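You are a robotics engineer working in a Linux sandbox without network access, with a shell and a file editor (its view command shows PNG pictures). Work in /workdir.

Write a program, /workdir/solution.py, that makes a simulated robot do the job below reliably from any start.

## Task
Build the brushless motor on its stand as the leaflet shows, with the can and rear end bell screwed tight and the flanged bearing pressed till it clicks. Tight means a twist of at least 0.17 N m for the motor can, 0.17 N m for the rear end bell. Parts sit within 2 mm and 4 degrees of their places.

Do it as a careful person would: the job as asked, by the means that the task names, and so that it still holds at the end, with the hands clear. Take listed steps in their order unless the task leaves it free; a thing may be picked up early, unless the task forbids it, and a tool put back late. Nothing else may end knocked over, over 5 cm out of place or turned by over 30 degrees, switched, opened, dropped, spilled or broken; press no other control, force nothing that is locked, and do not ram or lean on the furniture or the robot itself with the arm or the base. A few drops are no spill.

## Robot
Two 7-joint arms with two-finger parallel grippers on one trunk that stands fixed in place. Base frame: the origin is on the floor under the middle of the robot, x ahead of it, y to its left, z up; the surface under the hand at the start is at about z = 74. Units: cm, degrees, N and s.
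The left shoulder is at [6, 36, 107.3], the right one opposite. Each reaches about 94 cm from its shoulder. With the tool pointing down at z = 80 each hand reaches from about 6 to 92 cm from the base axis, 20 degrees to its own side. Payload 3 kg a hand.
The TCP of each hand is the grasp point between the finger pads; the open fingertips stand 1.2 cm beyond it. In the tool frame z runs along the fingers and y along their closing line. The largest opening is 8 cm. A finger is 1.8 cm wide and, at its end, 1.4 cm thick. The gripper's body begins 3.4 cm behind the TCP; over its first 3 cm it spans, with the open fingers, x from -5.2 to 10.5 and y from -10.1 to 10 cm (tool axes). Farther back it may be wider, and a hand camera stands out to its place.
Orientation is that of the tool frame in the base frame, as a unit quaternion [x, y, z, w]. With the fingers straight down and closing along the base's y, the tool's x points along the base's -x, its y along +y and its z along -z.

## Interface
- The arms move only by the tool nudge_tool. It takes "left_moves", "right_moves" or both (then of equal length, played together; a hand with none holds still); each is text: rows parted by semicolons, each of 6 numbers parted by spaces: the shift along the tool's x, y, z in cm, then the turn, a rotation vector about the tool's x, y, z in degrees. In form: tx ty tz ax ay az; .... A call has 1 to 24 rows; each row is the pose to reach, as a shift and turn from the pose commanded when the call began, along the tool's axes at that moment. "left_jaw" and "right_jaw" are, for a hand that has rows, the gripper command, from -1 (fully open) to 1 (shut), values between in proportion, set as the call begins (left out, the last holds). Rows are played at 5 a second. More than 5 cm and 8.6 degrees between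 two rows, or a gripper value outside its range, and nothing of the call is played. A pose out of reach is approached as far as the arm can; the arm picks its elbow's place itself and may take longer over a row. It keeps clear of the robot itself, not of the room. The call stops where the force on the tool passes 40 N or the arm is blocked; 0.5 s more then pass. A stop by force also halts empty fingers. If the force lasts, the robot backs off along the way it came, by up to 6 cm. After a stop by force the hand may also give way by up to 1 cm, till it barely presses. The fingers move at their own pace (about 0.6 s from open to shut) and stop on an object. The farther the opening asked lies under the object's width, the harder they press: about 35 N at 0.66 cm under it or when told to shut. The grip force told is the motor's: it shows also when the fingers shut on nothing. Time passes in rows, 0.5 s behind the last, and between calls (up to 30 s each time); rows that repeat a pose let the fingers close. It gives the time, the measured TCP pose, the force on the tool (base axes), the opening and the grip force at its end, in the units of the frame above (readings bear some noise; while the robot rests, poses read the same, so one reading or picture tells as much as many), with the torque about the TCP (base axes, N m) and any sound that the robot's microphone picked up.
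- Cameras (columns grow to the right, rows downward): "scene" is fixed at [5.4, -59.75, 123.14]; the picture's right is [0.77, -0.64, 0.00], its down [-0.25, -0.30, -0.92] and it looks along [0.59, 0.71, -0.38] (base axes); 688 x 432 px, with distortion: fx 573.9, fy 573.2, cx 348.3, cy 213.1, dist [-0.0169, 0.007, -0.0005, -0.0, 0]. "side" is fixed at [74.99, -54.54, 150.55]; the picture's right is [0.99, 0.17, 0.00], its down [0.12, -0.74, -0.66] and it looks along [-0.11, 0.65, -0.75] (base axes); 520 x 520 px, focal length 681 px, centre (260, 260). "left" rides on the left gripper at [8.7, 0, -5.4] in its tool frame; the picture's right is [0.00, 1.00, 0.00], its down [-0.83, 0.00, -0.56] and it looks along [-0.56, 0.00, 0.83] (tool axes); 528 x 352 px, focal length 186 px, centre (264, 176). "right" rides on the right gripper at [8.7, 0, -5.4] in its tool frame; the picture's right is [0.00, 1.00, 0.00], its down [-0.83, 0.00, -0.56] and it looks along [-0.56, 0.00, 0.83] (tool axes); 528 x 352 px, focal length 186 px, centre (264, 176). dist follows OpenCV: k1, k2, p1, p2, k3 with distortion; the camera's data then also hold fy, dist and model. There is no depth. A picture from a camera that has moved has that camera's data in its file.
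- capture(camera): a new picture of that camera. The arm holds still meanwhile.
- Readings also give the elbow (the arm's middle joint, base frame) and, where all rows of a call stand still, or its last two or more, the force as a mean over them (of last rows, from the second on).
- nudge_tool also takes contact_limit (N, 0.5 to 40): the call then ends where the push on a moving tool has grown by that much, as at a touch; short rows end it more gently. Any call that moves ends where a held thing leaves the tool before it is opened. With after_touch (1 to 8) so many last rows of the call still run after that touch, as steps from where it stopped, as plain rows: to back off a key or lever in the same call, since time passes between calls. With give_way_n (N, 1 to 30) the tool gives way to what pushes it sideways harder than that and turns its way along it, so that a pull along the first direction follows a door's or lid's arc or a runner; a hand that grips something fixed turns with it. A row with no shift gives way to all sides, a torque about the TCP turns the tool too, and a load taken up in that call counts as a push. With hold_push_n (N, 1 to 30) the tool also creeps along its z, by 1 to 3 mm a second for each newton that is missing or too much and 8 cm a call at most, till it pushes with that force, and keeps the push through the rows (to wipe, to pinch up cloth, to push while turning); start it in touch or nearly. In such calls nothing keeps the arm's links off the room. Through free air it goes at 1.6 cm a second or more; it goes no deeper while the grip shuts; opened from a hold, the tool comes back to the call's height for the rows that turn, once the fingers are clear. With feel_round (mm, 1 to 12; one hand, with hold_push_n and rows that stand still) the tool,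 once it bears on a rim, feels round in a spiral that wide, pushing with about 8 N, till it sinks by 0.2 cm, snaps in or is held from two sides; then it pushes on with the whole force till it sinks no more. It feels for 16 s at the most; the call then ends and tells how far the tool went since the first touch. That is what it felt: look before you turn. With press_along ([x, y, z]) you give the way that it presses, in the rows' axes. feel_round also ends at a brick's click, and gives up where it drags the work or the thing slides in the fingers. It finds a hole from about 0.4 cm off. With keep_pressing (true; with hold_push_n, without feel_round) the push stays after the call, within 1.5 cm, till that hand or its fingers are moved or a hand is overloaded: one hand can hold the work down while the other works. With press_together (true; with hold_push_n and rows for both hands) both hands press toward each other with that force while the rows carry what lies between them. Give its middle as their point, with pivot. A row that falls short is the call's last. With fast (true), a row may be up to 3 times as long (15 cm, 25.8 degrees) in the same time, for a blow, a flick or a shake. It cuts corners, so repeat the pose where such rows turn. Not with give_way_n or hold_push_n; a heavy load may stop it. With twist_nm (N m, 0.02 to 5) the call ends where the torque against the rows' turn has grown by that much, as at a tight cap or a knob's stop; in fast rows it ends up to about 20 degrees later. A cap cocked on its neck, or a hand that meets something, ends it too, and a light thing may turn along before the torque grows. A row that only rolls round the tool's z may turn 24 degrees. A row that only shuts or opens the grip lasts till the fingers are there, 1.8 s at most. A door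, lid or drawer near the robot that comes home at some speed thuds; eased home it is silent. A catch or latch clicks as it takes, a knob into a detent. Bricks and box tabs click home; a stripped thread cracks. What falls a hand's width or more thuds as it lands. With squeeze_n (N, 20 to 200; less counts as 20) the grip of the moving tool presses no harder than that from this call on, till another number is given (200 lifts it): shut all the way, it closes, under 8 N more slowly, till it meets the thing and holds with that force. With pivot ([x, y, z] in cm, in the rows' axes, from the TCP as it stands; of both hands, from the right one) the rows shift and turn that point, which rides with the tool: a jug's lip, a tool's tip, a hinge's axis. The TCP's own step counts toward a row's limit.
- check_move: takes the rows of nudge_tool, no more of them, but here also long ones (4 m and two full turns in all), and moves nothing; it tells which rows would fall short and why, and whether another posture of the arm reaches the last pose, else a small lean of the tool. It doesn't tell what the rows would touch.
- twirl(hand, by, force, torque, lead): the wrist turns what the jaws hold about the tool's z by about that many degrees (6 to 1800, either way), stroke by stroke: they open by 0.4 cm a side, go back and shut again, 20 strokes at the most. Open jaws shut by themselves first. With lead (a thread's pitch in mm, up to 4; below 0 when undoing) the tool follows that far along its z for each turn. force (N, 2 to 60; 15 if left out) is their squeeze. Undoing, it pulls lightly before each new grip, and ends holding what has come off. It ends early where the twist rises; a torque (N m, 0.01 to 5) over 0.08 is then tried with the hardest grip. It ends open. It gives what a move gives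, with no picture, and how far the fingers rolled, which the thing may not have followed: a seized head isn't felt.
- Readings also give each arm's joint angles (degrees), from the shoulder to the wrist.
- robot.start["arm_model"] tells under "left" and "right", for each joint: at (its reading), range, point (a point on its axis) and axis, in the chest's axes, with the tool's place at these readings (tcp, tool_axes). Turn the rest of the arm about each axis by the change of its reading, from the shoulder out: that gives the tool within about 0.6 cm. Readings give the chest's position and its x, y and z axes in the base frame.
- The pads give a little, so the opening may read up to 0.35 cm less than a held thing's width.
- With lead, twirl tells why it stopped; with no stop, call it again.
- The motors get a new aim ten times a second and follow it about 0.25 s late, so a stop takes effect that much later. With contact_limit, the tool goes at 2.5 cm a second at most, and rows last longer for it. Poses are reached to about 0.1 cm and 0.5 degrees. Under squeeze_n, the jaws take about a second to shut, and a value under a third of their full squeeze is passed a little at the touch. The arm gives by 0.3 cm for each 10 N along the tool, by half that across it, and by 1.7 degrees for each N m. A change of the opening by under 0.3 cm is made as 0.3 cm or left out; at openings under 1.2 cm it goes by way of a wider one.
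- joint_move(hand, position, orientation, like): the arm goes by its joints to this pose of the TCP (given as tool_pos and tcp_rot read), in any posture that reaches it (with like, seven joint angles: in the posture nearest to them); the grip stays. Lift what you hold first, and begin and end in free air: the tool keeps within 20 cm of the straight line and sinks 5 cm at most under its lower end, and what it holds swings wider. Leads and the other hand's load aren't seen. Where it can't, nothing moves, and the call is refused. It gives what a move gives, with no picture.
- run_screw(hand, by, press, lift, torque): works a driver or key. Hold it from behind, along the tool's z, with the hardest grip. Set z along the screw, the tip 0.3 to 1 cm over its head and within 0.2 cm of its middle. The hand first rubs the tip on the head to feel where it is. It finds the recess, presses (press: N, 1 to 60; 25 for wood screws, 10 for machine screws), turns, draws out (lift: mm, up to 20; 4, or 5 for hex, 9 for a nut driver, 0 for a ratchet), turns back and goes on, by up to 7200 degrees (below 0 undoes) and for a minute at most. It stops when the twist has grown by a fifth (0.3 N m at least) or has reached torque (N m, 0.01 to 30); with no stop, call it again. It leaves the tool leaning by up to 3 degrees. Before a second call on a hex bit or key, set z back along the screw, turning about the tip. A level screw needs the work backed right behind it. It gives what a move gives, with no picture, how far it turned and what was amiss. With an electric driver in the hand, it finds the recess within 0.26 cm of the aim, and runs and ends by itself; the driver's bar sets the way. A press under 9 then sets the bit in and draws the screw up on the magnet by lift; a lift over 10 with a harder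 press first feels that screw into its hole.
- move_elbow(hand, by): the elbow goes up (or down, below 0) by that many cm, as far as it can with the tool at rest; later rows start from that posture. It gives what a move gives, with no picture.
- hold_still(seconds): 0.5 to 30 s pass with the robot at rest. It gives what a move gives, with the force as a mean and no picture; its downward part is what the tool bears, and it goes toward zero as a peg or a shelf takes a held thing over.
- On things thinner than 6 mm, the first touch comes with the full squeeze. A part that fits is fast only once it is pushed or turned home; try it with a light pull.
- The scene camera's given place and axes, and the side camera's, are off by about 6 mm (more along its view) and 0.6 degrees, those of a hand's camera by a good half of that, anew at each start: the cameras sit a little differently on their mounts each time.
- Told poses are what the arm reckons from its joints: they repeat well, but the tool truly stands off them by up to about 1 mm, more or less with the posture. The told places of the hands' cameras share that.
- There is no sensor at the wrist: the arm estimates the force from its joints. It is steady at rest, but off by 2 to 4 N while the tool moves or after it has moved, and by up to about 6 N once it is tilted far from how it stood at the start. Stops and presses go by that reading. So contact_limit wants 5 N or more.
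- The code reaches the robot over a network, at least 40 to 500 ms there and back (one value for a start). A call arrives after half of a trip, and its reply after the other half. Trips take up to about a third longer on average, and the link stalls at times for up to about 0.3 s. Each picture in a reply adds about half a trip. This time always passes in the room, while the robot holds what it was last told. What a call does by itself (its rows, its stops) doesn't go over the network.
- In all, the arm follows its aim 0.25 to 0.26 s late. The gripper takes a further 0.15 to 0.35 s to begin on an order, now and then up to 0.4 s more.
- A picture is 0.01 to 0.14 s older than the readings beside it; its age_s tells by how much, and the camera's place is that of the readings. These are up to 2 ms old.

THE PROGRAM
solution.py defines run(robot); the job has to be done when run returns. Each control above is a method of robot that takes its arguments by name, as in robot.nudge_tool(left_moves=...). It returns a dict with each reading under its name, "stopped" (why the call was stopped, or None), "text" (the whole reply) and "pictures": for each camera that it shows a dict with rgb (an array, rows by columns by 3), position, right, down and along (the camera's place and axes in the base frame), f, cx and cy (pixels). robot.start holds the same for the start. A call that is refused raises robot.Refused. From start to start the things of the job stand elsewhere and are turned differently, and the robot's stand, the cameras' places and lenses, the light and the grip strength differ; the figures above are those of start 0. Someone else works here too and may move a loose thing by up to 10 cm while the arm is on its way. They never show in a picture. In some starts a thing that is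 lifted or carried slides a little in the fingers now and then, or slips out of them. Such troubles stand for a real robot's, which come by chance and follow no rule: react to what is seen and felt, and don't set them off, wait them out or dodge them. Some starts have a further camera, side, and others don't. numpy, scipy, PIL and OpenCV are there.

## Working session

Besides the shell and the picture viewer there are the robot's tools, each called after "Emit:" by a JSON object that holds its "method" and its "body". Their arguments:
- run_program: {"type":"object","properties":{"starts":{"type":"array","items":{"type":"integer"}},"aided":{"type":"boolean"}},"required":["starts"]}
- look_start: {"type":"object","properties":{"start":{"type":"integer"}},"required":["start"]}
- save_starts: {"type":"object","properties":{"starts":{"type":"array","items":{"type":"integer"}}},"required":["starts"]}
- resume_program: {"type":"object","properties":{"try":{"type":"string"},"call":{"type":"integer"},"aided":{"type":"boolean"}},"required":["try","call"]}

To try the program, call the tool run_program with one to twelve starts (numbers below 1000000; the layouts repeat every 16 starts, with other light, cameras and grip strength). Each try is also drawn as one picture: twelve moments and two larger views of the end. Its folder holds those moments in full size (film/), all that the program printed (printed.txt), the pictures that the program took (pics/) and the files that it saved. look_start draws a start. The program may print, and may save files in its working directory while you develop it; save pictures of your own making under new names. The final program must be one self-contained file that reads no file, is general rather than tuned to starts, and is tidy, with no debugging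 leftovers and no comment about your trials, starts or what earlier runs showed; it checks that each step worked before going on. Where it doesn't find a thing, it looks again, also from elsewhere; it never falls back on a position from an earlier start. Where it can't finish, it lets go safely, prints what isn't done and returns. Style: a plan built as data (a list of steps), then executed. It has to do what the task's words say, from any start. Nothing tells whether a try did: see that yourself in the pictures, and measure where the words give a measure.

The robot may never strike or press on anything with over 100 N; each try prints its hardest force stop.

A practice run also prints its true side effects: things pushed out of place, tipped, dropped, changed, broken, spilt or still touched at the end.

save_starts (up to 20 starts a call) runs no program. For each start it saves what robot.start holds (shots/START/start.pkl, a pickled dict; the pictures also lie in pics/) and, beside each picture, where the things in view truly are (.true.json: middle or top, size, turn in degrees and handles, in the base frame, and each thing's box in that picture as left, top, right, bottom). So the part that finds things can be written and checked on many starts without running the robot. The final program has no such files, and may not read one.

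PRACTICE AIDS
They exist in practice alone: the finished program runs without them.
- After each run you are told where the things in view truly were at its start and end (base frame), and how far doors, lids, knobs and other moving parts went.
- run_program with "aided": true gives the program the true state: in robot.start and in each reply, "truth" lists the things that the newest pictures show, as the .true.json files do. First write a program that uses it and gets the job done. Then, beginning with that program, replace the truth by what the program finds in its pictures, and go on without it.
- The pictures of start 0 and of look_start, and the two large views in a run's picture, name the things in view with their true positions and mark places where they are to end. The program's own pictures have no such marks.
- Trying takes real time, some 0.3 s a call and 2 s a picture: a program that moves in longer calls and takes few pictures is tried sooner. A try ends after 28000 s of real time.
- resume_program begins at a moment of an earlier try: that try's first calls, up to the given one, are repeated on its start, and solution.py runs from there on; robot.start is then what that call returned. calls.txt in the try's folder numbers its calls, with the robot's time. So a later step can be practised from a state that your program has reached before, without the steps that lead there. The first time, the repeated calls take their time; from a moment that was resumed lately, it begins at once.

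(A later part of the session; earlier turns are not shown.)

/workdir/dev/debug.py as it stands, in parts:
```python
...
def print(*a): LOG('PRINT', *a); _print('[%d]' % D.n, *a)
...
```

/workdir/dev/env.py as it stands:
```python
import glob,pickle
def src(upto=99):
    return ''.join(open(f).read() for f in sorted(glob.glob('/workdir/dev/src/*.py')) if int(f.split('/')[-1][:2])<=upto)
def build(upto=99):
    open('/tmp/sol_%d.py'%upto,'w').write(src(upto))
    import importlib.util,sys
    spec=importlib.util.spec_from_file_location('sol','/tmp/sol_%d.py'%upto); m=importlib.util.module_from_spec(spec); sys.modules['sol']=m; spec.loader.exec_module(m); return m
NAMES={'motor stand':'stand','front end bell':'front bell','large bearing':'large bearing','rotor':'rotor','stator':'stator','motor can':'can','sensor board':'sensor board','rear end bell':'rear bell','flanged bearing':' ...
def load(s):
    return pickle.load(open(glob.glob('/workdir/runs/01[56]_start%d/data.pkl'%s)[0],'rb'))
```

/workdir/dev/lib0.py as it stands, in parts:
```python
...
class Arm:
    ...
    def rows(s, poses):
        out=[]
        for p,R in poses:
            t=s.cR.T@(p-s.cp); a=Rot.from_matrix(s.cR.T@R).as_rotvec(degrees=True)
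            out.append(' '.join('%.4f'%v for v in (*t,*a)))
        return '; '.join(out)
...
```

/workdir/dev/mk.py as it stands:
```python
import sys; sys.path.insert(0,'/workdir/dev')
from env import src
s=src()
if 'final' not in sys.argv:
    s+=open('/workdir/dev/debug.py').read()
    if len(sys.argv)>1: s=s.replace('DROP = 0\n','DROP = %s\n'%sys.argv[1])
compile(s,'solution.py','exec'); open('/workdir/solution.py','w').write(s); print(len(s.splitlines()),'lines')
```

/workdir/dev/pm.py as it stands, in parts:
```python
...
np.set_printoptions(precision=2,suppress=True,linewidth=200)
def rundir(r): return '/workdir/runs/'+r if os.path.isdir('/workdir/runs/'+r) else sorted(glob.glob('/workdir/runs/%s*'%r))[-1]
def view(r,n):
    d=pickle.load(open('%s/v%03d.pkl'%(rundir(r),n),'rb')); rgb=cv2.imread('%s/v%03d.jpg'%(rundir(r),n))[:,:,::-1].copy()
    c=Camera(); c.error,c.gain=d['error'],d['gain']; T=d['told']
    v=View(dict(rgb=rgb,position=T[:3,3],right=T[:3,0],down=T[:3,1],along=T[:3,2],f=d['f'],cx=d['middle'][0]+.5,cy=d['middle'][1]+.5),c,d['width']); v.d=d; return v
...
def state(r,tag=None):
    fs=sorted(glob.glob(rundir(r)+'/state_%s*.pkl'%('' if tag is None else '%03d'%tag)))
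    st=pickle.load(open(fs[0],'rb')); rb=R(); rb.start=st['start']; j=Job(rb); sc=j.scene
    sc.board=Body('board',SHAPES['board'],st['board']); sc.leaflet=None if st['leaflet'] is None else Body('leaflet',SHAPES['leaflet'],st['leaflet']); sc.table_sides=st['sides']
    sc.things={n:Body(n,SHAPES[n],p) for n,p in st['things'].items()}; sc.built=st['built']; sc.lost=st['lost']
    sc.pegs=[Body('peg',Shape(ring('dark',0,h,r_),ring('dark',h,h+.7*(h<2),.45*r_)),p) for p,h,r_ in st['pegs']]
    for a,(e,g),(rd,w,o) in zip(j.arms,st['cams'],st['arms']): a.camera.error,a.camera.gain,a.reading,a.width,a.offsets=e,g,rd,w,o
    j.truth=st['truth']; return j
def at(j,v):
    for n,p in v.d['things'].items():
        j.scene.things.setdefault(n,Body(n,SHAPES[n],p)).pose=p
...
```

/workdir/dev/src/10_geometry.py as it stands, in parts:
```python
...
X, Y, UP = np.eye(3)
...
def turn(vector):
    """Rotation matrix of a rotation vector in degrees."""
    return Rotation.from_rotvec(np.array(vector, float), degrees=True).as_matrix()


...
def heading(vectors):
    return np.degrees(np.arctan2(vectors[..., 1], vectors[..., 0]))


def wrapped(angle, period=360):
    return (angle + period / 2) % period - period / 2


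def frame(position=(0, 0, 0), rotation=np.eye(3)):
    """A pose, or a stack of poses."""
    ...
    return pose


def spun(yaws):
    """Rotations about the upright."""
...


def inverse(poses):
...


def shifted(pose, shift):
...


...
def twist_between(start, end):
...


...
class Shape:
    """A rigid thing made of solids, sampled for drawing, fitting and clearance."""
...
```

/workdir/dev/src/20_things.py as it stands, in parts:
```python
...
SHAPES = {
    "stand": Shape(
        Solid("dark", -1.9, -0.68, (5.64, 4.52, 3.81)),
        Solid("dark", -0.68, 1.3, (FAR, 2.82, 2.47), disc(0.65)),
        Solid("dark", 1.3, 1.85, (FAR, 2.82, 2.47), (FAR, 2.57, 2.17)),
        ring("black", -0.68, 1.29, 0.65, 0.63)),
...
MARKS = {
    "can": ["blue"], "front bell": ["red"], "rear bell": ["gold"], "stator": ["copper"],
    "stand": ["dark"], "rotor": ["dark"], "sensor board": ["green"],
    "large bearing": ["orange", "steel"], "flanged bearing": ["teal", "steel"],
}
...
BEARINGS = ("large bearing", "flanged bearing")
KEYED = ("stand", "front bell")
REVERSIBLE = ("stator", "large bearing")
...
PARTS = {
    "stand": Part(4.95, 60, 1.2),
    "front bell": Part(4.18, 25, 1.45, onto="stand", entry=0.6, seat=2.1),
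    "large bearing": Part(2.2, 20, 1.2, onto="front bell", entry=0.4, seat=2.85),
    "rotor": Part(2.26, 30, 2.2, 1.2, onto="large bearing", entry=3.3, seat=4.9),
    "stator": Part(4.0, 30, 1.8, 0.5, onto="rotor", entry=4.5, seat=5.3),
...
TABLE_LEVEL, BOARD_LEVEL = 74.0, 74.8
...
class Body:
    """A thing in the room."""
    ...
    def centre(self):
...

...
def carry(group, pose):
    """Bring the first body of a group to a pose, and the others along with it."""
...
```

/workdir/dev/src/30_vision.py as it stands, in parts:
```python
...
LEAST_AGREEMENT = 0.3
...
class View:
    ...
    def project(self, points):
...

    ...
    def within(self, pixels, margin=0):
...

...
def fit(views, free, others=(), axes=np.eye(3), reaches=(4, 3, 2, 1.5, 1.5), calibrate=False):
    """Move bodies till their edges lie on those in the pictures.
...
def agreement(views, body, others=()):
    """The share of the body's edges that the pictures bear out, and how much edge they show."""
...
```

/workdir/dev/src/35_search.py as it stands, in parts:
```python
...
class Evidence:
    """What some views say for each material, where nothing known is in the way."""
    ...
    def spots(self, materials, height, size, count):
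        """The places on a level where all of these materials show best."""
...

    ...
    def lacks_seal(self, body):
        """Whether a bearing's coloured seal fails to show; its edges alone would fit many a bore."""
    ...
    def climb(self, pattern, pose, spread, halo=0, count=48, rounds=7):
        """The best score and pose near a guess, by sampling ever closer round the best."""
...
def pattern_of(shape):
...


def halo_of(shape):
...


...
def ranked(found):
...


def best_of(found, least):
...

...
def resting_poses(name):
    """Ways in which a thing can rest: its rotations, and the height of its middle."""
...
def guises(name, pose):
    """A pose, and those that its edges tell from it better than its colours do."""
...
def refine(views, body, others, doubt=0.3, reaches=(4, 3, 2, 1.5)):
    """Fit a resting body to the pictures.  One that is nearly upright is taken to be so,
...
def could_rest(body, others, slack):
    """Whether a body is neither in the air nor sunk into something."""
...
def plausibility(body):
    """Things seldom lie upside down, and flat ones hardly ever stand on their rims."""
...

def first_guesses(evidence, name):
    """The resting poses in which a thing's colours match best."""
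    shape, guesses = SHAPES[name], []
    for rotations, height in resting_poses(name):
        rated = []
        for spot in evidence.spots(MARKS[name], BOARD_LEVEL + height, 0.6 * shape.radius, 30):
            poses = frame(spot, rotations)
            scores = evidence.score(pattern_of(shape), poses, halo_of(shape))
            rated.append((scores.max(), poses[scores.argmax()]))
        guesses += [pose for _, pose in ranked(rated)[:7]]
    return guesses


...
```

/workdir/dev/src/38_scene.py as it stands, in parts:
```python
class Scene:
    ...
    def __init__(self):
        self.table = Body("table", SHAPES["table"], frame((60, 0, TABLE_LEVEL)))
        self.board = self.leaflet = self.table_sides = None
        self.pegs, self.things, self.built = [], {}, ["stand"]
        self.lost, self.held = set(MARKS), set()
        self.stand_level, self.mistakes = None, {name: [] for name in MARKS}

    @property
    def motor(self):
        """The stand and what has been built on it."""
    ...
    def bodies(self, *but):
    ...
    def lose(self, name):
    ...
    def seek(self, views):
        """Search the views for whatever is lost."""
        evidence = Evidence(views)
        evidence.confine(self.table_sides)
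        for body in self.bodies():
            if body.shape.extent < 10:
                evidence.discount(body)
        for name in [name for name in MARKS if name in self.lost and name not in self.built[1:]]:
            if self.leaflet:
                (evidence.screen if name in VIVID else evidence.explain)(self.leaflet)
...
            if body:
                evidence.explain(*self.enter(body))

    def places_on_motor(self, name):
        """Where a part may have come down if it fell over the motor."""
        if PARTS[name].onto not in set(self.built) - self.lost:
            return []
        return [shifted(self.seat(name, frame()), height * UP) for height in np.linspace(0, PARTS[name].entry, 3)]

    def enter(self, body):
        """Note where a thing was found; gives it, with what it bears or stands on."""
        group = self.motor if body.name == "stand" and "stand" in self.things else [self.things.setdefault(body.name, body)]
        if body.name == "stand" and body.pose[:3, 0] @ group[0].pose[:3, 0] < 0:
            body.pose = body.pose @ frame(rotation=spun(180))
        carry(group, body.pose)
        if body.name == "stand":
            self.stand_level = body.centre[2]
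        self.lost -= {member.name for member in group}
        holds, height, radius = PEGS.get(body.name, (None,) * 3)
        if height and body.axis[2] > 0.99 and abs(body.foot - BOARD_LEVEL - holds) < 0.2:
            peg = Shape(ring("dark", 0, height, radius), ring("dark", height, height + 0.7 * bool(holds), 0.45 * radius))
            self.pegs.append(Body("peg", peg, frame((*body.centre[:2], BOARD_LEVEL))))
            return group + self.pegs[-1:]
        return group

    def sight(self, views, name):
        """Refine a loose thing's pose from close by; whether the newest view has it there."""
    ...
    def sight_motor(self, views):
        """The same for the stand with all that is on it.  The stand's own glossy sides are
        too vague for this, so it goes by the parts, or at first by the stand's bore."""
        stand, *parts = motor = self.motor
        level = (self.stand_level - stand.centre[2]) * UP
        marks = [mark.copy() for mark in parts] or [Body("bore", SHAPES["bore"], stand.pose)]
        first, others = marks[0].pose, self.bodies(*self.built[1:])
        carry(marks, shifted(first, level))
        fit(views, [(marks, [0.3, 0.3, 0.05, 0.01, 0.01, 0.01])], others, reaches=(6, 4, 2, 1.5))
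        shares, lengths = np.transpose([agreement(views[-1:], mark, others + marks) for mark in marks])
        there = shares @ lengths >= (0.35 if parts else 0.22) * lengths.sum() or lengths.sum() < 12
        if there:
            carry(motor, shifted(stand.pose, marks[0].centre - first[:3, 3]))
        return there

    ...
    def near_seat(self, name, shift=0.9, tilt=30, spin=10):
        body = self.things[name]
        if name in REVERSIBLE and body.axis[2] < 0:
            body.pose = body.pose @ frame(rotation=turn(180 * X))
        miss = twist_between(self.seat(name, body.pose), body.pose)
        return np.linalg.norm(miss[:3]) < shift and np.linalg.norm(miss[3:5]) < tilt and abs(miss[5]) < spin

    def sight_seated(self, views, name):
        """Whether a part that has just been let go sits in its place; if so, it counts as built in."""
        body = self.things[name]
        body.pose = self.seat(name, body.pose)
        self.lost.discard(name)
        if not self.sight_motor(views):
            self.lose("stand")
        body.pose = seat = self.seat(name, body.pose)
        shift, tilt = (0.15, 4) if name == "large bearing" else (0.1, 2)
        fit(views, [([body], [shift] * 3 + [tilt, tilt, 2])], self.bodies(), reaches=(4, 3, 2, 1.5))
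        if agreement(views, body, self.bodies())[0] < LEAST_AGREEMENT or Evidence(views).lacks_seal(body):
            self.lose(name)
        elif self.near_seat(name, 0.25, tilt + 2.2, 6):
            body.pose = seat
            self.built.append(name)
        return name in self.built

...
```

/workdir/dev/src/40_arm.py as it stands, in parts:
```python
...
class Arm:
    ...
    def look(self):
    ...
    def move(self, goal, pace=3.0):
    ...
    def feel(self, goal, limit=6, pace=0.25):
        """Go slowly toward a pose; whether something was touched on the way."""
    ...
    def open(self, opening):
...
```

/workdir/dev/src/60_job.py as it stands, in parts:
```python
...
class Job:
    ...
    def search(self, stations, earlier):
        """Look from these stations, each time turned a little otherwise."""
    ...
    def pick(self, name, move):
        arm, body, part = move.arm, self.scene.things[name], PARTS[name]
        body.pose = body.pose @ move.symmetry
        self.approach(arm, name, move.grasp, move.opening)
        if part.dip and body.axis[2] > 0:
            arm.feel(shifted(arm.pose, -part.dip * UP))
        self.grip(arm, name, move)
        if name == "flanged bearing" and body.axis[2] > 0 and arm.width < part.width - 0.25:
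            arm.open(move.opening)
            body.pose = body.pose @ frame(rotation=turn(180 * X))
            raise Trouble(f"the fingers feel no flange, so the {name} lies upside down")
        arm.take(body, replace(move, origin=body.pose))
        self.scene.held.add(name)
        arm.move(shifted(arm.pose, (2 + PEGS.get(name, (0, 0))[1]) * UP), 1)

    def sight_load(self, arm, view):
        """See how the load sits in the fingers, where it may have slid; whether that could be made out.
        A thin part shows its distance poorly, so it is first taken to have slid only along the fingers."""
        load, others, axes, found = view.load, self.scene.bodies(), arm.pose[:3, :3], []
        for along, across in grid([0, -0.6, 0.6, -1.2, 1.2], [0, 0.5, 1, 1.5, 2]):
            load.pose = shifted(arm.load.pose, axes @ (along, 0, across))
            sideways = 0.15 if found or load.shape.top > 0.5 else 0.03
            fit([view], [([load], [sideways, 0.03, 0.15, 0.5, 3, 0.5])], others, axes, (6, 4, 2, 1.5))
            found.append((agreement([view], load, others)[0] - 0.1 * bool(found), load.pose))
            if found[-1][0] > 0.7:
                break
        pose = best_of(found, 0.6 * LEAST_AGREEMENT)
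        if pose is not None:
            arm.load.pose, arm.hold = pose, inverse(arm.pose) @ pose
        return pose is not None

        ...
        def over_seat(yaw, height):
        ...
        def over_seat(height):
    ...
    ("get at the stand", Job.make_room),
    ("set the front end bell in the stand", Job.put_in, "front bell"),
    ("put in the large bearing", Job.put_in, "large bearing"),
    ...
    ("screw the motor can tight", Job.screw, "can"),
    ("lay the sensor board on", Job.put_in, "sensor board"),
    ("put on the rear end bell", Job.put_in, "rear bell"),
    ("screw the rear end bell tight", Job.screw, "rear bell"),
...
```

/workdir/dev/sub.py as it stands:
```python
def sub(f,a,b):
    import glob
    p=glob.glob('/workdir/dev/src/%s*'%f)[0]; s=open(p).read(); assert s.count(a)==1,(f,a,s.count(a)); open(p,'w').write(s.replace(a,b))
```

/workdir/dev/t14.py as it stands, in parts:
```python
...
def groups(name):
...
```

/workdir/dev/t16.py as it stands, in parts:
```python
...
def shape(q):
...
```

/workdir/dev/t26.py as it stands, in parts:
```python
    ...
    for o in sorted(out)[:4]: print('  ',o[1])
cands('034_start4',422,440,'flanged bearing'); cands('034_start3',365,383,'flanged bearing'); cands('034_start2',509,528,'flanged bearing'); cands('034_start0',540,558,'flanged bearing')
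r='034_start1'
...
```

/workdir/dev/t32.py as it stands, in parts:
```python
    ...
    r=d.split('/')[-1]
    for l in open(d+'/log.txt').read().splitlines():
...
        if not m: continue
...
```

```bash
cd /workdir/dev; cat > p.py <<'EOF'
from sub import sub
import glob
p=glob.glob('/workdir/dev/src/35*')[0]; s=open(p).read()
i=s.index('def first_guesses(')
s=s[:i]+'''def first_guesses(evidence, name, shape):
    """The resting poses in which a thing's colours match best."""
    guesses = []
    for rotations, height in resting_poses(name):
        rated = []
        for spot in evidence.spots(MARKS[name], BOARD_LEVEL + height, 0.6 * shape.radius, 30):
            poses = frame(spot, rotations)
            scores = evidence.score(pattern_of(shape), poses, halo_of(shape))
            rated.append((scores.max(), poses[scores.argmax()]))
        guesses += [pose for _, pose in ranked(rated)[:7]]
    return guesses


def likely_poses(evidence, shape, guesses, others, tilt):
    """The few poses near the guesses that the colours speak for most, with their scores."""
    spread, likely = (0.4 + 0.15 * shape.radius,) * 2 + (0.35, tilt, tilt, 20), []
    for score, pose in ranked(evidence.climb(pattern_of(shape), guess, spread, halo_of(shape)) for guess in guesses):
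        known = any(np.abs(pose - other)[:3, 2:].max() < 0.3 for _, other in likely)
        if not known and could_rest(Body("guess", shape, pose), others, 1.0):
            likely.append((score, pose))
    return [(max(score, 0.1), pose) for score, pose in likely[:3] if score > 0.6 * likely[0][0] - 0.2]


def find(evidence, name, shape, others, hints, mistakes):
    """Search the views for a thing; None unless its colours and its edges are both there.
    It takes more to believe in a place where it was looked for in vain from close by."""
    guesses, found, plain = [*hints, *first_guesses(evidence, name, shape)], [], False
    for tilt in (0, 8):
        for score, pose in likely_poses(evidence, shape, guesses, others, tilt):
            views = [view for view in evidence.views if view.within(view.project(pose[:3, 3])[0], -30)]
            least = LEAST_AGREEMENT + 0.06 * min(3, sum(np.linalg.norm(place - pose[:3, 3]) < 1.5 for place in mistakes))
            least -= min(0.45 * score, 0.15) * (name in BEARINGS)
            for guise in guises(name, pose) if views else ():
                body = Body(name, shape, guise)
                refine(views, body, others)
                share, length = agreement(views, body, others)
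                if share > least and length > 15 and could_rest(body, others, 0.5) and not evidence.lacks_seal(body):
                    found.append((plausibility(body) * score * length * (share - least) ** 3, body))
                    plain |= share > least + 0.3
        if plain or name == "stand":
            break
    return best_of(found, 0)
'''
open(p,'w').write(s)
sub('38','''            body = find(evidence, name, self.bodies(), self.places_on_motor(name), self.mistakes[name])
''','''            shape = self.motor_shape() if name == "stand" and self.built[1:] else SHAPES[name]
            body = find(evidence, name, shape, self.bodies(), self.hints(name), self.mistakes[name])
''')
sub('38','''    def places_on_motor(self, name):
        """Where a part may have come down if it fell over the motor."""
        if PARTS[name].onto not in set(self.built) - self.lost:
            return []
        return [shifted(self.seat(name, frame()), height * UP) for height in np.linspace(0, PARTS[name].entry, 3)]
''','''    def motor_shape(self):
        """The stand with what has been built on it, as one thing."""
        heights = [body.centre[2] - self.things["stand"].centre[2] for body in self.motor]
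        return Shape(*(replace(solid, low=solid.low + height, high=solid.high + height)
                       for body, height in zip(self.motor, heights) for solid in body.shape.solids))

    def hints(self, name):
        """Where a thing was last seen, and where a part may have come down if it fell over the motor."""
        hints = [self.things[name].pose] if name in self.things else []
        if PARTS[name].onto in set(self.built) - self.lost:
            hints += [shifted(self.seat(name, frame()), height * UP) for height in np.linspace(0, PARTS[name].entry, 3)]
        return hints
''')
sub('38','''        body = self.things[name]
        body.pose = self.seat(name, body.pose)
        self.lost.discard(name)
        if not self.sight_motor(views):
            self.lose("stand")
        body.pose = seat = self.seat(name, body.pose)
        shift, tilt = (0.15, 4) if name == "large bearing" else (0.1, 2)
        fit(views, [([body], [shift] * 3 + [tilt, tilt, 2])], self.bodies(), reaches=(4, 3, 2, 1.5))
        if agreement(views, body, self.bodies())[0] < LEAST_AGREEMENT or Evidence(views).lacks_seal(body):
''','''        body, found = self.things[name], []
        before, body.pose = body.pose, self.seat(name, body.pose)
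        self.lost.discard(name)
        if not self.sight_motor(views):
            self.lose("stand")
        seat = self.seat(name, body.pose)
        shift, tilt = (0.15, 4) if name == "large bearing" else (0.1, 2)
        for body.pose, handicap in ((seat, 0), (before, 0.1)):
            fit(views, [([body], [shift] * 3 + [tilt, tilt, 2])], self.bodies(), reaches=(4, 3, 2, 1.5))
            found.append((agreement(views, body, self.bodies())[0] - handicap, body.pose))
        share, body.pose = ranked(found)[0]
        if share < LEAST_AGREEMENT or Evidence(views).lacks_seal(body):
''')
sub('60','''            arm.feel(shifted(arm.pose, -part.dip * UP))''','''            arm.feel(shifted(body.pose @ move.grasp, -part.dip * UP))''')
EOF
python p.py; cat > t33.py <<'EOF'
from pm import *
ORDER=list(PARTS)
def rep(r,a,b,upto):
    j=state(r); sc=j.scene; ns=[int(f[-7:-4]) for f in sorted(glob.glob(rundir(r)+'/v*.jpg'))]; vs=[view(r,n) for n in ns if a<=n<=b]
    at(j,vs[0]); sc.built=ORDER[:ORDER.index(upto)+1]; sc.lost=set(); sc.stand_level=76.7
    for hint in (0,8):
        carry(sc.motor,shifted(sc.things['stand'].pose,(hint,hint,0))@frame(rotation=spun(5*hint))); sc.lose('stand'); t=time.time(); sc.seek(vs); T=vs[-1].d['truth']['stand']; b=sc.things['stand']
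        print(r,len(vs),upto,sc.lost and 'LOST',b.centre-T['centre'],'%.0f'%wrapped(heading(b.pose[:3,0])-T['yaw'],180),'%.2f'%agreement(vs,Body('m',sc.motor_shape(),b.pose),[])[0],'%.0fs'%(time.time()-t),flush=True)
rep('037_start1',273,297,'can'); rep('037_start1',251,267,'sensor board'); rep('034_start0',540,558,'rear bell'); rep('034_start0',108,126,'front bell'); rep('034_start2',136,154,'large bearing');rep('034_start5',199,217,'stator'); rep('035_start10',172,190,'rotor')
EOF
python t33.py
```

```text
037_start1 10 can set() [-0.11  0.01  0.11] 0 0.57 13s
037_start1 10 can set() [-0.11  0.01  0.11] 0 0.57 11s
037_start1 6 sensor board set() [-0.12  0.04  0.12] 1 0.49 9s
037_start1 6 sensor board set() [-0.12  0.04  0.12] 1 0.49 9s
034_start0 6 rear bell set() [-0.01 -0.07  0.01] -2 0.64 8s
034_start0 6 rear bell set() [-0.01 -0.07  0.01] -2 0.64 8s
034_start0 5 front bell set() [ 0.01 -0.14  0.05] -1 0.54 3s
034_start0 5 front bell set() [ 0.01 -0.14  0.05] -1 0.54 2s
034_start2 6 large bearing LOST [0.03 0.03 0.05] 0 0.54 7s
034_start2 6 large bearing LOST [8.03 8.03 0.05] 40 0.01 4s
034_start5 6 stator set() [ 0.02 -0.24  0.04] -0 0.54 7s
034_start5 6 stator set() [ 0.02 -0.24  0.04] -0 0.54 7s
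035_start10 5 rotor set() [-0.06  0.03  0.05] -0 0.71 4s
035_start10 5 rotor set() [-0.06  0.03  0.05] -0 0.71 4s
```

```bash
cd /workdir/dev; cat > p.py <<'EOF'
from sub import sub
sub('38','''        for body.pose, handicap in ((seat, 0), (before, 0.1)):
''','''        for start, handicap in ((seat, 0), (before, 0.1)):
            body.pose = start
''')
sub('38','''        if body.name == "stand":
            self.stand_level = body.centre[2]
''','')
sub('38','''        self.stand_level, self.mistakes = None, {name: [] for name in MARKS}
''','''        self.mistakes = {name: [] for name in MARKS}
''')
sub('38','''        level = (self.stand_level - stand.centre[2]) * UP
''','''        level = min(np.array([TABLE_LEVEL, BOARD_LEVEL]) - stand.shape.bottom - stand.centre[2], key=abs) * UP
''')
EOF
python p.py; cat > t34.py <<'EOF'
from pm import *
r='034_start2'; ORDER=list(PARTS)
j=state(r); sc=j.scene; ns=[int(f[-7:-4]) for f in sorted(glob.glob(rundir(r)+'/v*.jpg'))]; vs=[view(r,n) for n in ns if 136<=n<=154]
at(j,vs[0]); sc.built=ORDER[:3]; sc.lost={'rotor'}; print(sc.things['rotor'].centre,sc.things['stand'].centre); sc.lose('stand'); sc.seek(vs); print(sc.lost)
EOF
python t34.py; python t32.py 028 029 035 036 037 | grep -v "^  m" | head -5 >/dev/null; cat > t35.py <<'EOF'
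"""replay sight_seated"""
from pm import *
import re,collections
C=collections.Counter(); ORDER=list(PARTS)
for pat in sys.argv[1:]:
  for d in sorted(glob.glob('/workdir/runs/%s*'%pat)):
    r=d.split('/')[-1]
    for l in open(d+'/log.txt').read().splitlines():
        m=re.match(r'(\d+) SEATED (True|False) (.*?) est.*true tilt (\d+)',l)
        if not m: continue
        j=state(r); v=view(r,int(m[1])); at(j,v); sc=j.scene; n=m[3]; sc.built=ORDER[:ORDER.index(n)]; sc.lost=set(); T=v.d['truth']
        ok=sc.sight_seated([v],n); off=np.subtract(T[n]['centre'],T['stand']['centre'])-PARTS[n].seat*UP; good=int(m[4])%180<4 and np.abs(off).max()<.25
        C[n,good,ok]+=1
        if ok!=good: print(r,m[1],n,'live',m[2],'now',ok,'true tilt',m[4],off,sc.lost,twist_between(sc.seat(n,sc.things[n].pose),sc.things[n].pose))
print(sorted(C.items()))
EOF
python t35.py 028 029 031 034 035 036 037
```

```text
[64.16  1.37 79.8 ] [64.13  1.43 76.75]
set()
029_start19 230 sensor board live True now True true tilt 6 [ 0.2  -0.1   0.15] set() [ 0. -0.  0. -0. -0.  0.]
029_start24 56 front bell live True now False true tilt 0 [ 0.  0. -0.] set() [ 0.16  0.03  0.22 -0.22 -3.21 -0.37]
037_start1 234 sensor board live True now True true tilt 6 [-0.3   0.3   0.15] set() [-0.  0. -0.  0.  0.  0.]
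037_start12 360 flanged bearing live True now True true tilt 8 [ 0.3  -0.6   0.35] set() [-0.  0.  0. -0. -0.  0.]
037_start14 268 sensor board live True now True true tilt 7 [-0.4  -0.1   0.15] set() [ 0. -0. -0.  0. -0. -0.]
[(('can', np.True_, True), 31), (('flanged bearing', False, False), 13), (('flanged bearing', False, True), 1), (('flanged bearing', np.True_, True), 29), (('front bell', np.True_, False), 1), (('front bell', np.True_, True), 41), (('large bearing', False, False), 13), (('large bearing', np.True_, True), 40), (('rear bell', np.True_, True), 31), (('rotor', np.True_, True), 34), (('sensor board', False, False), 11), (('sensor board', False, True), 3), (('sensor board', np.True_, True), 29), (('stator', np.True_, True), 34)]
```

```bash
cd /workdir/dev; cat > p.py <<'EOF'
from sub import sub
sub('38','''        body, found = self.things[name], []
        before, body.pose = body.pose, self.seat(name, body.pose)
''','''        body, found = self.things[name], []
        miss = inverse(self.seat(name, body.pose)) @ body.pose
''')
sub('38','''((seat, 0), (before, 0.1))''','''((seat, 0), (seat @ miss, 0.1))''')
sub('38','''self.near_seat(name, 0.25, tilt + 2.2, 6):''','''self.near_seat(name, 0.25 if name in THIN else 0.33, tilt + 2.2, 6):''')
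sub('60','''sideways = 0.15 if found or load.shape.top > 0.5 else 0.03''','''sideways = 0.03 if load.name in THIN and not found else 0.15''')
sub('20','''KEYED = (''','''THIN = (*BEARINGS, "sensor board")
KEYED = (''')
EOF
python p.py; python t35.py 028 029 031 034 035 036 037; sed -n '/def sight_seated/,/return name/p' src/38_scene.py
```

```text
029_start19 230 sensor board live True now True true tilt 6 [ 0.2  -0.1   0.15] set() [ 0. -0.  0.  0.  0. -0.]
037_start12 360 flanged bearing live True now True true tilt 8 [ 0.3  -0.6   0.35] set() [ 0.  0.  0.  0.  0. -0.]
037_start14 268 sensor board live True now True true tilt 7 [-0.4  -0.1   0.15] set() [ 0.  0.  0. -0.  0.  0.]
[(('can', np.True_, True), 31), (('flanged bearing', False, False), 13), (('flanged bearing', False, True), 1), (('flanged bearing', np.True_, True), 29), (('front bell', np.True_, True), 42), (('large bearing', False, False), 13), (('large bearing', np.True_, True), 40), (('rear bell', np.True_, True), 31), (('rotor', np.True_, True), 34), (('sensor board', False, False), 12), (('sensor board', False, True), 2), (('sensor board', np.True_, True), 29), (('stator', np.True_, True), 34)]
    def sight_seated(self, views, name):
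        """Whether a part that has just been let go sits in its place; if so, it counts as built in."""
        body, found = self.things[name], []
        miss = inverse(self.seat(name, body.pose)) @ body.pose
        self.lost.discard(name)
        if not self.sight_motor(views):
            self.lose("stand")
        seat = self.seat(name, body.pose)
        shift, tilt = (0.15, 4) if name == "large bearing" else (0.1, 2)
        for start, handicap in ((seat, 0), (seat @ miss, 0.1)):
            body.pose = start
            fit(views, [([body], [shift] * 3 + [tilt, tilt, 2])], self.bodies(), reaches=(4, 3, 2, 1.5))
            found.append((agreement(views, body, self.bodies())[0] - handicap, body.pose))
        share, body.pose = ranked(found)[0]
        if share < LEAST_AGREEMENT or Evidence(views).lacks_seal(body):
            self.lose(name)
        elif self.near_seat(name, 0.25 if name in THIN else 0.33, tilt + 2.2, 6):
            body.pose = seat
            self.built.append(name)
        return name in self.built
```

```bash
cd /workdir/dev; cat > p.py <<'EOF'
from sub import sub
sub('60','''        if scene.sight_seated([arm.look()], name) or name not in BEARINGS or "stand" in scene.lost:
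            return name in scene.built
        for yaw in (-45, 45):
            arm.move(over_seat(yaw, 1.5))
''','''        for yaw in (-45, 45) if name in BEARINGS else ():
            self.sight(arm, "stand")
            arm.move(over_seat(yaw, 1.5))
''')
sub('60','''        """Look again at a part that is about in its place; whether it sits right.
        A bearing that is cocked in its bore is centred by the fingers, from two sides in turn."""''','''        """Look again at a part that is about in its place; whether it sits right.  A bearing
        may be cocked in its bore, so the fingers first centre it, from two sides in turn."""''')
EOF
python p.py; python mk.py 0.5
```

```text
2100 lines
```

Emit:
{"method": "run_program", "body": {"starts": [12,13,14,15,16,17,18,19], "aided": true}}

```text
start 12: the program ran to its end; ended at 1106 s after 508 calls; force stops 0; side effects: none; picture: runs/038_start12/film.png
truly, at the start (base frame, cm): motor stand middle [78.8, 11.6, 76.7], turned 4.0 degrees; front end bell middle [57.6, 10.4, 75.6], turned -142.0 degrees; large bearing middle [74.9, 21.9, 75.7], turned -95.0 degrees; rotor middle [64.8, 15.2, 79.8], turned -95.0 degrees; stator middle [58.6, 22.1, 77.2], turned -121.0 degrees; sensor board middle [72.1, -11.9, 75.9], turned -95.0 degrees; motor can middle [61.3, 2.6, 77.3], turned 71.0 degrees; rear end bell middle [55.9, -5.4, 75.7], turned -78.0 degrees; flanged bearing middle [62.6, -11.2, 75.7], turned -95.0 degrees; blue parts board middle [66.0, 5.6, 75.6], turned -95.0 degrees; motor leaflet middle [96.3, 3.0, 87.3], turned -87.0 degrees
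truly, at the end (base frame, cm): motor stand middle [78.8, 11.4, 76.7], turned 2.0 degrees; front end bell middle [78.8, 11.4, 78.8], turned 180.0 degrees; large bearing middle [78.8, 11.4, 79.5], turned -98.0 degrees; rotor middle [78.8, 11.3, 81.6], turned -101.0 degrees; stator middle [78.9, 11.3, 82.0], turned -124.0 degrees; sensor board middle [78.8, 11.3, 85.5], turned -103.0 degrees; motor can middle [78.8, 11.4, 82.1], turned 98.0 degrees; rear end bell middle [78.8, 11.4, 85.5], turned -81.0 degrees; flanged bearing middle [76.5, 7.0, 75.7], turned -117.0 degrees
[36] Trouble: the front bell slipped out of the fingers (injected)
[114] Trouble: the stator is not where it was
[159] Trouble: the can slipped out of the fingers (injected)
[281] Trouble: the sensor board slipped out of the fingers (injected)
[405] Trouble: the flanged bearing slipped out of the fingers (injected)
[432] Trouble: the fingers did not close on the flanged bearing
[439] Trouble: the flanged bearing is not where it was
[451] Trouble: there is no way to take the flanged bearing
[473] Trouble: there is no way to take the flanged bearing
[488] Trouble: there is no way to take the flanged bearing
[497] Trouble: there is no way to take the flanged bearing
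[506] Trouble: there is no way to take the flanged bearing
[508] Not done: put in the flanged bearing; press the flanged bearing till it clicks; take the hands away

start 13: the program ran to its end; ended at 869 s after 404 calls; force stops 0; side effects: none; picture: runs/038_start13/film.png
truly, at the start (base frame, cm): motor stand middle [58.3, 31.4, 76.7], turned -139.0 degrees; front end bell middle [54.1, 18.0, 75.6], turned -61.0 degrees; large bearing middle [70.0, 32.7, 75.7], turned -80.0 degrees; rotor middle [62.0, 23.6, 79.8], turned -80.0 degrees; stator middle [72.4, 25.0, 77.2], turned -11.0 degrees; sensor board middle [76.1, -0.8, 75.9], turned -80.0 degrees; motor can middle [80.6, 10.2, 77.3], turned 60.0 degrees; rear end bell middle [58.3, 1.9, 75.7], turned 97.0 degrees; flanged bearing middle [66.7, -2.5, 75.7], turned -80.0 degrees; blue parts board middle [65.7, 14.6, 75.6], turned -80.0 degrees
truly, at the end (base frame, cm): motor stand middle [58.3, 31.2, 76.7], turned -140.0 degrees; front end bell middle [58.3, 31.2, 78.8], turned -143.0 degrees; large bearing middle [58.2, 31.1, 79.5], turned -86.0 degrees; rotor middle [58.3, 31.2, 81.6], turned -85.0 degrees; stator middle [58.2, 31.2, 82.0], turned -57.0 degrees; sensor board middle [58.3, 31.1, 85.5], turned -79.0 degrees; motor can middle [58.3, 31.2, 82.1], turned -124.0 degrees; rear end bell middle [58.3, 31.2, 85.5], turned 100.0 degrees; flanged bearing middle [58.3, 31.2, 86.5], turned -85.0 degrees
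[54] Trouble: the large bearing slipped out of the fingers (injected)
[123] Trouble: the stator slipped out of the fingers (injected)
[168] Trouble: the can slipped out of the fingers (injected)
[404] The motor is built.

start 14: the program ran to its end; ended at 1054 s after 504 calls; force stops 0; side effects: none; picture: runs/038_start14/film.png
truly, at the start (base frame, cm): motor stand middle [52.8, 16.0, 76.7], turned -173.0 degrees; front end bell middle [53.1, -5.3, 75.6], turned -102.0 degrees; large bearing middle [70.1, 16.1, 75.7], turned -89.0 degrees; rotor middle [60.8, 8.4, 79.8], turned -89.0 degrees; stator middle [75.0, 8.5, 77.2], turned 90.0 degrees; sensor board middle [70.9, -17.9, 75.9], turned -89.0 degrees; motor can middle [52.8, 3.4, 77.3], turned 136.0 degrees; rear end bell middle [78.7, -14.1, 75.4], turned -39.0 degrees; flanged bearing middle [61.4, -18.1, 75.7], turned -89.0 degrees; blue parts board middle [63.0, -1.1, 75.6], turned -89.0 degrees; motor leaflet middle [96.3, -5.4, 87.3], turned -92.0 degrees
truly, at the end (base frame, cm): motor stand middle [52.9, 16.1, 76.7], turned -174.0 degrees; front end bell middle [53.0, 16.1, 78.8], turned -176.0 degrees; large bearing middle [53.0, 16.1, 79.5], turned -104.0 degrees; rotor middle [53.0, 16.1, 81.6], turned -87.0 degrees; stator middle [53.0, 16.1, 82.0], turned 85.0 degrees; sensor board middle [53.0, 16.1, 85.5], turned -96.0 degrees; motor can middle [53.0, 16.1, 82.1], turned -146.0 degrees; rear end bell middle [53.0, 16.1, 85.5], turned -39.0 degrees; flanged bearing middle [53.0, 16.1, 86.5], turned -95.0 degrees
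[64] Trouble: the large bearing slipped out of the fingers (injected)
[135] Trouble: the stator slipped out of the fingers (injected)
[200] Trouble: the can slipped out of the fingers (injected)
[448] Trouble: the flanged bearing slipped out of the fingers (injected)
[504] The motor is built.

start 15: the program ran to its end; ended at 1432 s after 559 calls; force stops 0; side effects: none; picture: runs/038_start15/film.png
truly, at the start (base frame, cm): motor stand middle [59.4, -1.7, 76.7], turned 54.0 degrees; front end bell middle [75.5, 11.2, 75.6], turned -73.0 degrees; large bearing middle [69.9, 14.4, 75.7], turned -91.0 degrees; rotor middle [60.3, 7.0, 79.8], turned -91.0 degrees; stator middle [60.4, 14.5, 77.2], turned -91.0 degrees; sensor board middle [69.5, -19.6, 75.9], turned -91.0 degrees; motor can middle [71.1, 0.1, 77.3], turned 140.0 degrees; rear end bell middle [52.4, 13.5, 75.7], turned 9.0 degrees; flanged bearing middle [60.0, -19.5, 75.7], turned -91.0 degrees; blue parts board middle [62.2, -2.5, 75.6], turned -91.0 degrees
truly, at the end (base frame, cm): motor stand middle [59.4, -1.7, 76.7], turned 54.0 degrees; front end bell middle [59.4, -1.7, 78.8], turned -125.0 degrees; large bearing middle [59.4, -1.7, 79.5], turned -89.0 degrees; rotor middle [59.5, -1.7, 81.6], turned -89.0 degrees; stator middle [59.6, -1.7, 82.0], turned -94.0 degrees; sensor board middle [69.5, -19.6, 75.9], turned -91.0 degrees; motor can middle [106.3, -63.2, 76.5], turned 150.0 degrees; rear end bell middle [52.4, 13.5, 75.7], turned 9.0 degrees; flanged bearing middle [60.0, -19.5, 75.7], turned -91.0 degrees
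[35] Trouble: the front bell slipped out of the fingers
[66] Trouble: the front bell slipped out of the fingers
[170] Trouble: the can slipped out of the fingers (injected)
[213] Trouble: the can is nowhere in sight
[254] Trouble: the can is nowhere in sight
[328] Trouble: the can is nowhere in sight
[369] Trouble: the can is nowhere in sight
[443] Trouble: the can is nowhere in sight
[484] Trouble: the can is nowhere in sight
[557] Trouble: the can is nowhere in sight
[559] Not done: put on the motor can; screw the motor can tight; lay the sensor board on; put on the rear end bell; screw the rear end bell tight; put in the flanged bearing; press the flanged bearing till it clicks; take the hands away

start 16: the program ran to its end; ended at 2037 s after 869 calls; force stops 0; side effects: none; picture: runs/038_start16/film.png
truly, at the start (base frame, cm): motor stand middle [48.2, -5.6, 76.7], turned 50.0 degrees; front end bell middle [60.2, 5.3, 75.6], turned 7.0 degrees; large bearing middle [66.7, 21.6, 75.7], turned -88.0 degrees; rotor middle [57.5, 13.8, 79.8], turned -88.0 degrees; stator middle [67.4, 3.9, 77.2], turned -51.0 degrees; sensor board middle [67.7, -12.4, 75.9], turned -88.0 degrees; motor can middle [78.6, -16.0, 76.5], turned 14.0 degrees; rear end bell middle [74.8, 16.0, 75.4], turned 122.0 degrees; flanged bearing middle [58.2, -12.6, 75.7], turned -88.0 degrees; blue parts board middle [59.7, 4.4, 75.6], turned -88.0 degrees; motor leaflet middle [91.6, -6.0, 87.3], turned -94.0 degrees
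truly, at the end (base frame, cm): motor stand middle [48.2, -5.7, 76.7], turned 49.0 degrees; front end bell middle [48.1, -5.7, 78.8], turned 46.0 degrees; large bearing middle [48.1, -5.7, 79.5], turned 160.0 degrees; rotor middle [48.1, -5.7, 81.6], turned -111.0 degrees; stator middle [48.2, -5.7, 82.0], turned -44.0 degrees; sensor board middle [48.1, -5.6, 85.5], turned -119.0 degrees; motor can middle [48.1, -5.7, 82.1], turned 117.0 degrees; rear end bell middle [48.1, -5.7, 85.5], turned 69.0 degrees; flanged bearing middle [50.7, -7.6, 77.0], turned -115.0 degrees
[34] Trouble: the front bell slipped out of the fingers (injected)
[64] Trouble: the front bell slipped out of the fingers
[79] Trouble: the front bell is not where it was
[131] Trouble: the large bearing slipped out of the fingers (injected)
[207] Trouble: the stator slipped out of the fingers (injected)
[383] Trouble: the sensor board slipped out of the fingers
[405] Trouble: the fingers did not close on the sensor board
[420] Trouble: the sensor board slipped out of the fingers
[466] Trouble: the rear bell slipped out of the fingers (injected)
[572] Trouble: the flanged bearing slipped out of the fingers (injected)
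[613] Trouble: the flanged bearing is nowhere in sight
[662] Trouble: the flanged bearing is nowhere in sight
[699] Trouble: the flanged bearing is nowhere in sight
[740] Trouble: the flanged bearing is nowhere in sight
[781] Trouble: the flanged bearing is nowhere in sight
[831] Trouble: the flanged bearing is nowhere in sight
[867] Trouble: the flanged bearing is nowhere in sight
[869] Not done: put in the flanged bearing; press the flanged bearing till it clicks; take the hands away

start 17: the program ran to its end; ended at 849 s after 444 calls; force stops 0; side effects: none; picture: runs/038_start17/film.png
truly, at the start (base frame, cm): motor stand middle [58.1, 0.6, 76.7], turned 95.0 degrees; front end bell middle [48.9, 14.2, 75.6], turned 177.0 degrees; large bearing middle [54.9, 10.7, 75.7], turned -89.0 degrees; rotor middle [45.5, 3.1, 79.8], turned -89.0 degrees; stator middle [39.0, -12.7, 77.2], turned 52.0 degrees; sensor board middle [55.5, -23.3, 75.9], turned -89.0 degrees; motor can middle [60.3, -15.4, 77.3], turned -1.0 degrees; rear end bell middle [38.7, -21.3, 75.7], turned -127.0 degrees; flanged bearing middle [46.0, -23.4, 75.7], turned -89.0 degrees; motor leaflet middle [79.5, -11.4, 87.3], turned -91.0 degrees; blue parts board middle [47.7, -6.4, 75.6], turned -89.0 degrees
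truly, at the end (base frame, cm): motor stand middle [58.2, 0.6, 76.7], turned 95.0 degrees; front end bell middle [58.2, 0.6, 78.8], turned 92.0 degrees; large bearing middle [58.2, 0.6, 79.5], turned 117.0 degrees; rotor middle [58.2, 0.6, 81.6], turned -91.0 degrees; stator middle [58.2, 0.6, 82.0], turned 48.0 degrees; sensor board middle [58.2, 0.6, 85.5], turned -89.0 degrees; motor can middle [58.2, 0.6, 82.1], turned 80.0 degrees; rear end bell middle [58.2, 0.6, 85.5], turned -127.0 degrees; flanged bearing middle [58.2, 0.6, 86.5], turned -90.0 degrees
[40] Trouble: the front bell slipped out of the fingers (injected)
[97] Trouble: the large bearing slipped out of the fingers (injected)
[115] Trouble: the large bearing is not where it was
[444] The motor is built.

start 18: the program ran to its end; ended at 1264 s after 466 calls; force stops 0; side effects: gearbox leaflet was pushed out of place; tourer leaflet was pushed out of place; picture: runs/038_start18/film.png
truly, at the start (base frame, cm): motor stand middle [64.1, 1.4, 76.7], turned 53.0 degrees; front end bell middle [81.5, 17.3, 75.5], turned -19.0 degrees; large bearing middle [74.6, 25.6, 75.7], turned -91.0 degrees; rotor middle [65.0, 18.2, 79.8], turned -91.0 degrees; stator middle [61.9, 28.2, 77.2], turned 15.0 degrees; sensor board middle [74.2, -8.4, 75.9], turned -91.0 degrees; motor can middle [88.0, -3.5, 76.5], turned 132.0 degrees; rear end bell middle [56.7, 13.7, 75.7], turned -177.0 degrees; flanged bearing middle [64.7, -8.3, 75.7], turned -91.0 degrees; blue parts board middle [66.9, 8.7, 75.6], turned -91.0 degrees
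truly, at the end (base frame, cm): motor stand middle [64.1, 1.4, 76.7], turned 53.0 degrees; front end bell middle [64.1, 1.4, 78.8], turned -126.0 degrees; large bearing middle [64.1, 1.4, 79.5], turned -99.0 degrees; rotor middle [88.4, -101.4, 8.4], turned 155.0 degrees; stator middle [61.9, 28.2, 77.2], turned 15.0 degrees; sensor board middle [74.2, -8.4, 75.9], turned -91.0 degrees; motor can middle [88.0, -3.5, 76.5], turned 132.0 degrees; rear end bell middle [56.7, 13.7, 75.7], turned -177.0 degrees; flanged bearing middle [64.7, -8.3, 75.7], turned -91.0 degrees
[34] Trouble: the front bell slipped out of the fingers (injected)
[66] Trouble: the front bell slipped out of the fingers
[93] Trouble: the front bell slipped out of the fingers
[145] Trouble: the large bearing does not sit right
[176] Trouble: the rotor slipped out of the fingers (injected)
[227] Trouble: the rotor is nowhere in sight
[263] Trouble: the rotor is nowhere in sight
[300] Trouble: the rotor is nowhere in sight
[341] Trouble: the rotor is nowhere in sight
[391] Trouble: the rotor is nowhere in sight
[427] Trouble: the rotor is nowhere in sight
[464] Trouble: the rotor is nowhere in sight
[466] Not done: put in the rotor; lower the stator over it; put on the motor can; screw the motor can tight; lay the sensor board on; put on the rear end bell; screw the rear end bell tight; put in the flanged bearing; press the flanged bearing till it clicks; take the hands away

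start 19: the program ran to its end; ended at 1282 s after 527 calls; force stops 0; side effects: none; picture: runs/038_start19/film.png
truly, at the start (base frame, cm): motor stand middle [59.5, -8.0, 76.7], turned 56.0 degrees; front end bell middle [59.0, 2.5, 75.6], turned 9.0 degrees; large bearing middle [77.6, 27.1, 75.7], turned -89.0 degrees; rotor middle [68.2, 19.5, 79.8], turned -89.0 degrees; stator middle [65.8, 30.3, 77.2], turned 140.0 degrees; sensor board middle [78.0, -6.9, 75.9], turned -89.0 degrees; motor can middle [60.9, 13.5, 77.3], turned 135.0 degrees; rear end bell middle [85.2, -9.2, 75.4], turned 0.0 degrees; flanged bearing middle [68.5, -7.0, 75.7], turned -89.0 degrees; blue parts board middle [70.3, 10.0, 75.6], turned -89.0 degrees
truly, at the end (base frame, cm): motor stand middle [59.6, -8.0, 76.7], turned 44.0 degrees; front end bell middle [59.6, -8.0, 78.8], turned 42.0 degrees; large bearing middle [59.7, -8.0, 79.5], turned -101.0 degrees; rotor middle [59.6, -8.0, 81.6], turned -132.0 degrees; stator middle [59.6, -8.0, 82.0], turned 126.0 degrees; sensor board middle [59.6, -8.0, 85.5], turned -96.0 degrees; motor can middle [59.6, -8.0, 82.1], turned -168.0 degrees; rear end bell middle [59.6, -8.0, 85.5], turned -6.0 degrees; flanged bearing middle [59.6, -8.0, 86.5], turned -92.0 degrees
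[69] Trouble: the rotor slipped out of the fingers (injected)
[99] Trouble: the fingers did not close on the rotor
[114] Trouble: the fingers did not close on the rotor
[126] Trouble: the fingers did not close on the rotor
[181] Trouble: the stator slipped out of the fingers (injected)
[317] Trouble: the sensor board slipped out of the fingers (injected)
[363] Trouble: the rear bell slipped out of the fingers (injected)
[527] The motor is built.
```

```bash
cd /workdir/dev; cat > t36.py <<'EOF'
import sys,glob,re
for d in sorted(glob.glob('/workdir/runs/0[23]*')):
    try: L=open(d+'/log.txt').read().splitlines()
    except Exception: continue
    for i,l in enumerate(L):
        if 'slipped out' in l and 'injected' not in l:
            pk=[x for x in L[:i] if 'PICK' in x][-1]; rows=[x for x in L[:i] if ' . ' in x]; k=max(j for j,x in enumerate(rows) if 'squeeze' in x)
            f=lambda x: re.search(r'\} \[(.*?)\].* w (\S+) t (\S+)',x).groups()
            print(d[14:],l.split()[0],' '.join(pk.split()[2:-4])[:42],'| grip',f(rows[k]),'| calls',len(rows)-1-k,'at',f(rows[-1]))
EOF
python t36.py
```

```text
024_start3 33 front bell left pitch 0 lean 0 to | grip ('58.99, 2.56, 77.02', '4.0', '94.4') | calls 2 at ('59.11, -0.53, 84.85', '0.85', '97.8')
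024_start3 59 front bell right pitch 0 lean 0 to | grip ('58.98, 1.17, 77.02', '4.06', '156.2') | calls 2 at ('59.17, -2.05, 84.76', '1.85', '159.4')
025_start11 79 rotor left pitch 0 lean 0 to [67.2 | grip ('62.92, 4.41, 82.0', '2.25', '176.1') | calls 1 at ('62.92, 4.44, 86.07', '0.0', '178.5')
025_start11 106 rotor right pitch 0 lean 0 to [67.2 | grip ('62.89, 4.53, 82.01', '2.25', '242.5') | calls 1 at ('62.82, 4.52, 85.28', '1.01', '243.9')
025_start11 261 sensor board right pitch 0 lean 0 to | grip ('72.98, -21.78, 77.37', '2.18', '584.6') | calls 3 at ('67.35, -3.39, 89.49', '1.22', '592.7')
025_start12 269 sensor board left pitch 15 lean 15 to | grip ('72.39, -12.01, 77.52', '2.16', '479.2') | calls 1 at ('72.4, -12.04, 79.12', '0.3', '480.1')
025_start5 249 sensor board right pitch 15 lean 15 to | grip ('78.84, -9.34, 77.49', '2.16', '542.2') | calls 1 at ('78.82, -9.33, 79.21', '0.0', '543.7')
025_start5 276 sensor board right pitch 15 lean 15 to | grip ('78.77, -9.38, 77.51', '2.16', '613.1') | calls 1 at ('78.77, -9.41, 79.15', '0.83', '614.4')
028_start13 200 sensor board left pitch 0 lean 0 to | grip ('76.0, -0.8, 76.91', '3.83', '438.1') | calls 1 at ('76.0, -0.78, 78.36', '3.2', '439.1')
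028_start15 36 front bell left pitch 0 lean 0 to [59.45 | grip ('75.45, 11.15, 77.13', '4.02', '97.5') | calls 2 at ('72.76, 9.04, 84.85', '1.63', '100.7')
028_start8 56 front bell left pitch 30 lean 17 to | grip ('80.77, 8.0, 77.31', '3.95', '100.5') | calls 15 at ('69.76, 5.07, 99.94', '3.23', '138.3')
029_start17 72 rotor right pitch 0 lean 0 to | grip ('45.46, 3.11, 82.01', '2.24', '153.8') | calls 1 at ('45.44, 3.09, 86.41', '0.68', '155.3')
029_start23 127 rotor right pitch 0 lean 0 to | grip ('66.67, 7.71, 81.96', '2.24', '262.0') | calls 1 at ('66.69, 7.74, 86.38', '0.0', '263.6')
029_start23 341 rear bell right pitch 0 lean 0 to | grip ('67.62, -2.25, 76.45', '4.94', '647.7') | calls 1 at ('67.62, -2.25, 78.48', '3.66', '649.3')
031_start27 34 front bell left pitch 0 lean 17 to | grip ('57.53, 16.69, 76.9', '4.03', '91.3') | calls 2 at ('59.1, 13.35, 90.8', '0.88', '95.2')
034_start3 365 flanged bearing right pitch 0 lean 0 to | grip ('68.43, -7.08, 77.06', '1.79', '751.0') | calls 1 at ('68.4, -7.06, 79.66', '1.21', '752.5')
035_start6 130 stator right pitch 60 lean 31 to [ | grip ('69.98, -9.85, 77.52', '4.03', '295.1') | calls 2 at ('59.78, -13.0, 86.49', '0.0', '300.4')
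035_start8 34 front bell left pitch 30 lean 17 to | grip ('80.65, 7.97, 77.25', '3.97', '99.6') | calls 2 at ('64.46, 0.18, 85.24', '1.3', '103.8')
036_start7 52 front bell right pitch 0 lean 0 to | grip ('60.49, -3.75, 77.22', '3.98', '139.9') | calls 2 at ('75.89, -8.4, 84.93', '1.6', '144.3')
037_start9 159 can right pitch 0 lean 0 to | grip ('68.52, -1.09, 80.05', '4.93', '315.7') | calls 1 at ('68.49, -1.07, 82.09', '4.07', '317.3')
038_start15 35 front bell left pitch 0 lean 0 to [59.44 | grip ('75.51, 11.25, 77.14', '4.02', '99.7') | calls 1 at ('75.44, 11.26, 79.19', '3.52', '101.3')
038_start15 66 front bell left pitch 0 lean 0 to [59.44 | grip ('75.32, 11.06, 77.17', '4.02', '173.0') | calls 1 at ('75.27, 11.08, 79.15', '3.52', '174.3')
038_start16 64 front bell right pitch 0 lean 0 to [48.16 | grip ('55.47, 0.98, 77.03', '4.03', '161.5') | calls 2 at ('53.45, -0.74, 84.84', '0.59', '164.5')
038_start16 383 sensor board right pitch 0 lean 0 to | grip ('67.76, -12.23, 76.79', '3.84', '756.1') | calls 2 at ('53.67, -7.55, 91.78', '2.67', '760.1')
038_start16 420 sensor board right pitch 45 lean 45 to [61 | grip ('54.21, -8.86, 76.21', '3.84', '838.1') | calls 2 at ('62.0, -0.2, 79.57', '2.69', '841.1')
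038_start18 66 front bell left pitch 30 lean 16 to | grip ('81.99, 17.37, 77.16', '3.95', '175.9') | calls 2 at ('79.63, 15.21, 85.14', '0.0', '179.6')
038_start18 93 front bell left pitch 30 lean 17 to | grip ('82.26, 17.2, 77.13', '3.95', '245.4') | calls 3 at ('68.76, 5.31, 85.05', '3.18', '254.3')
```

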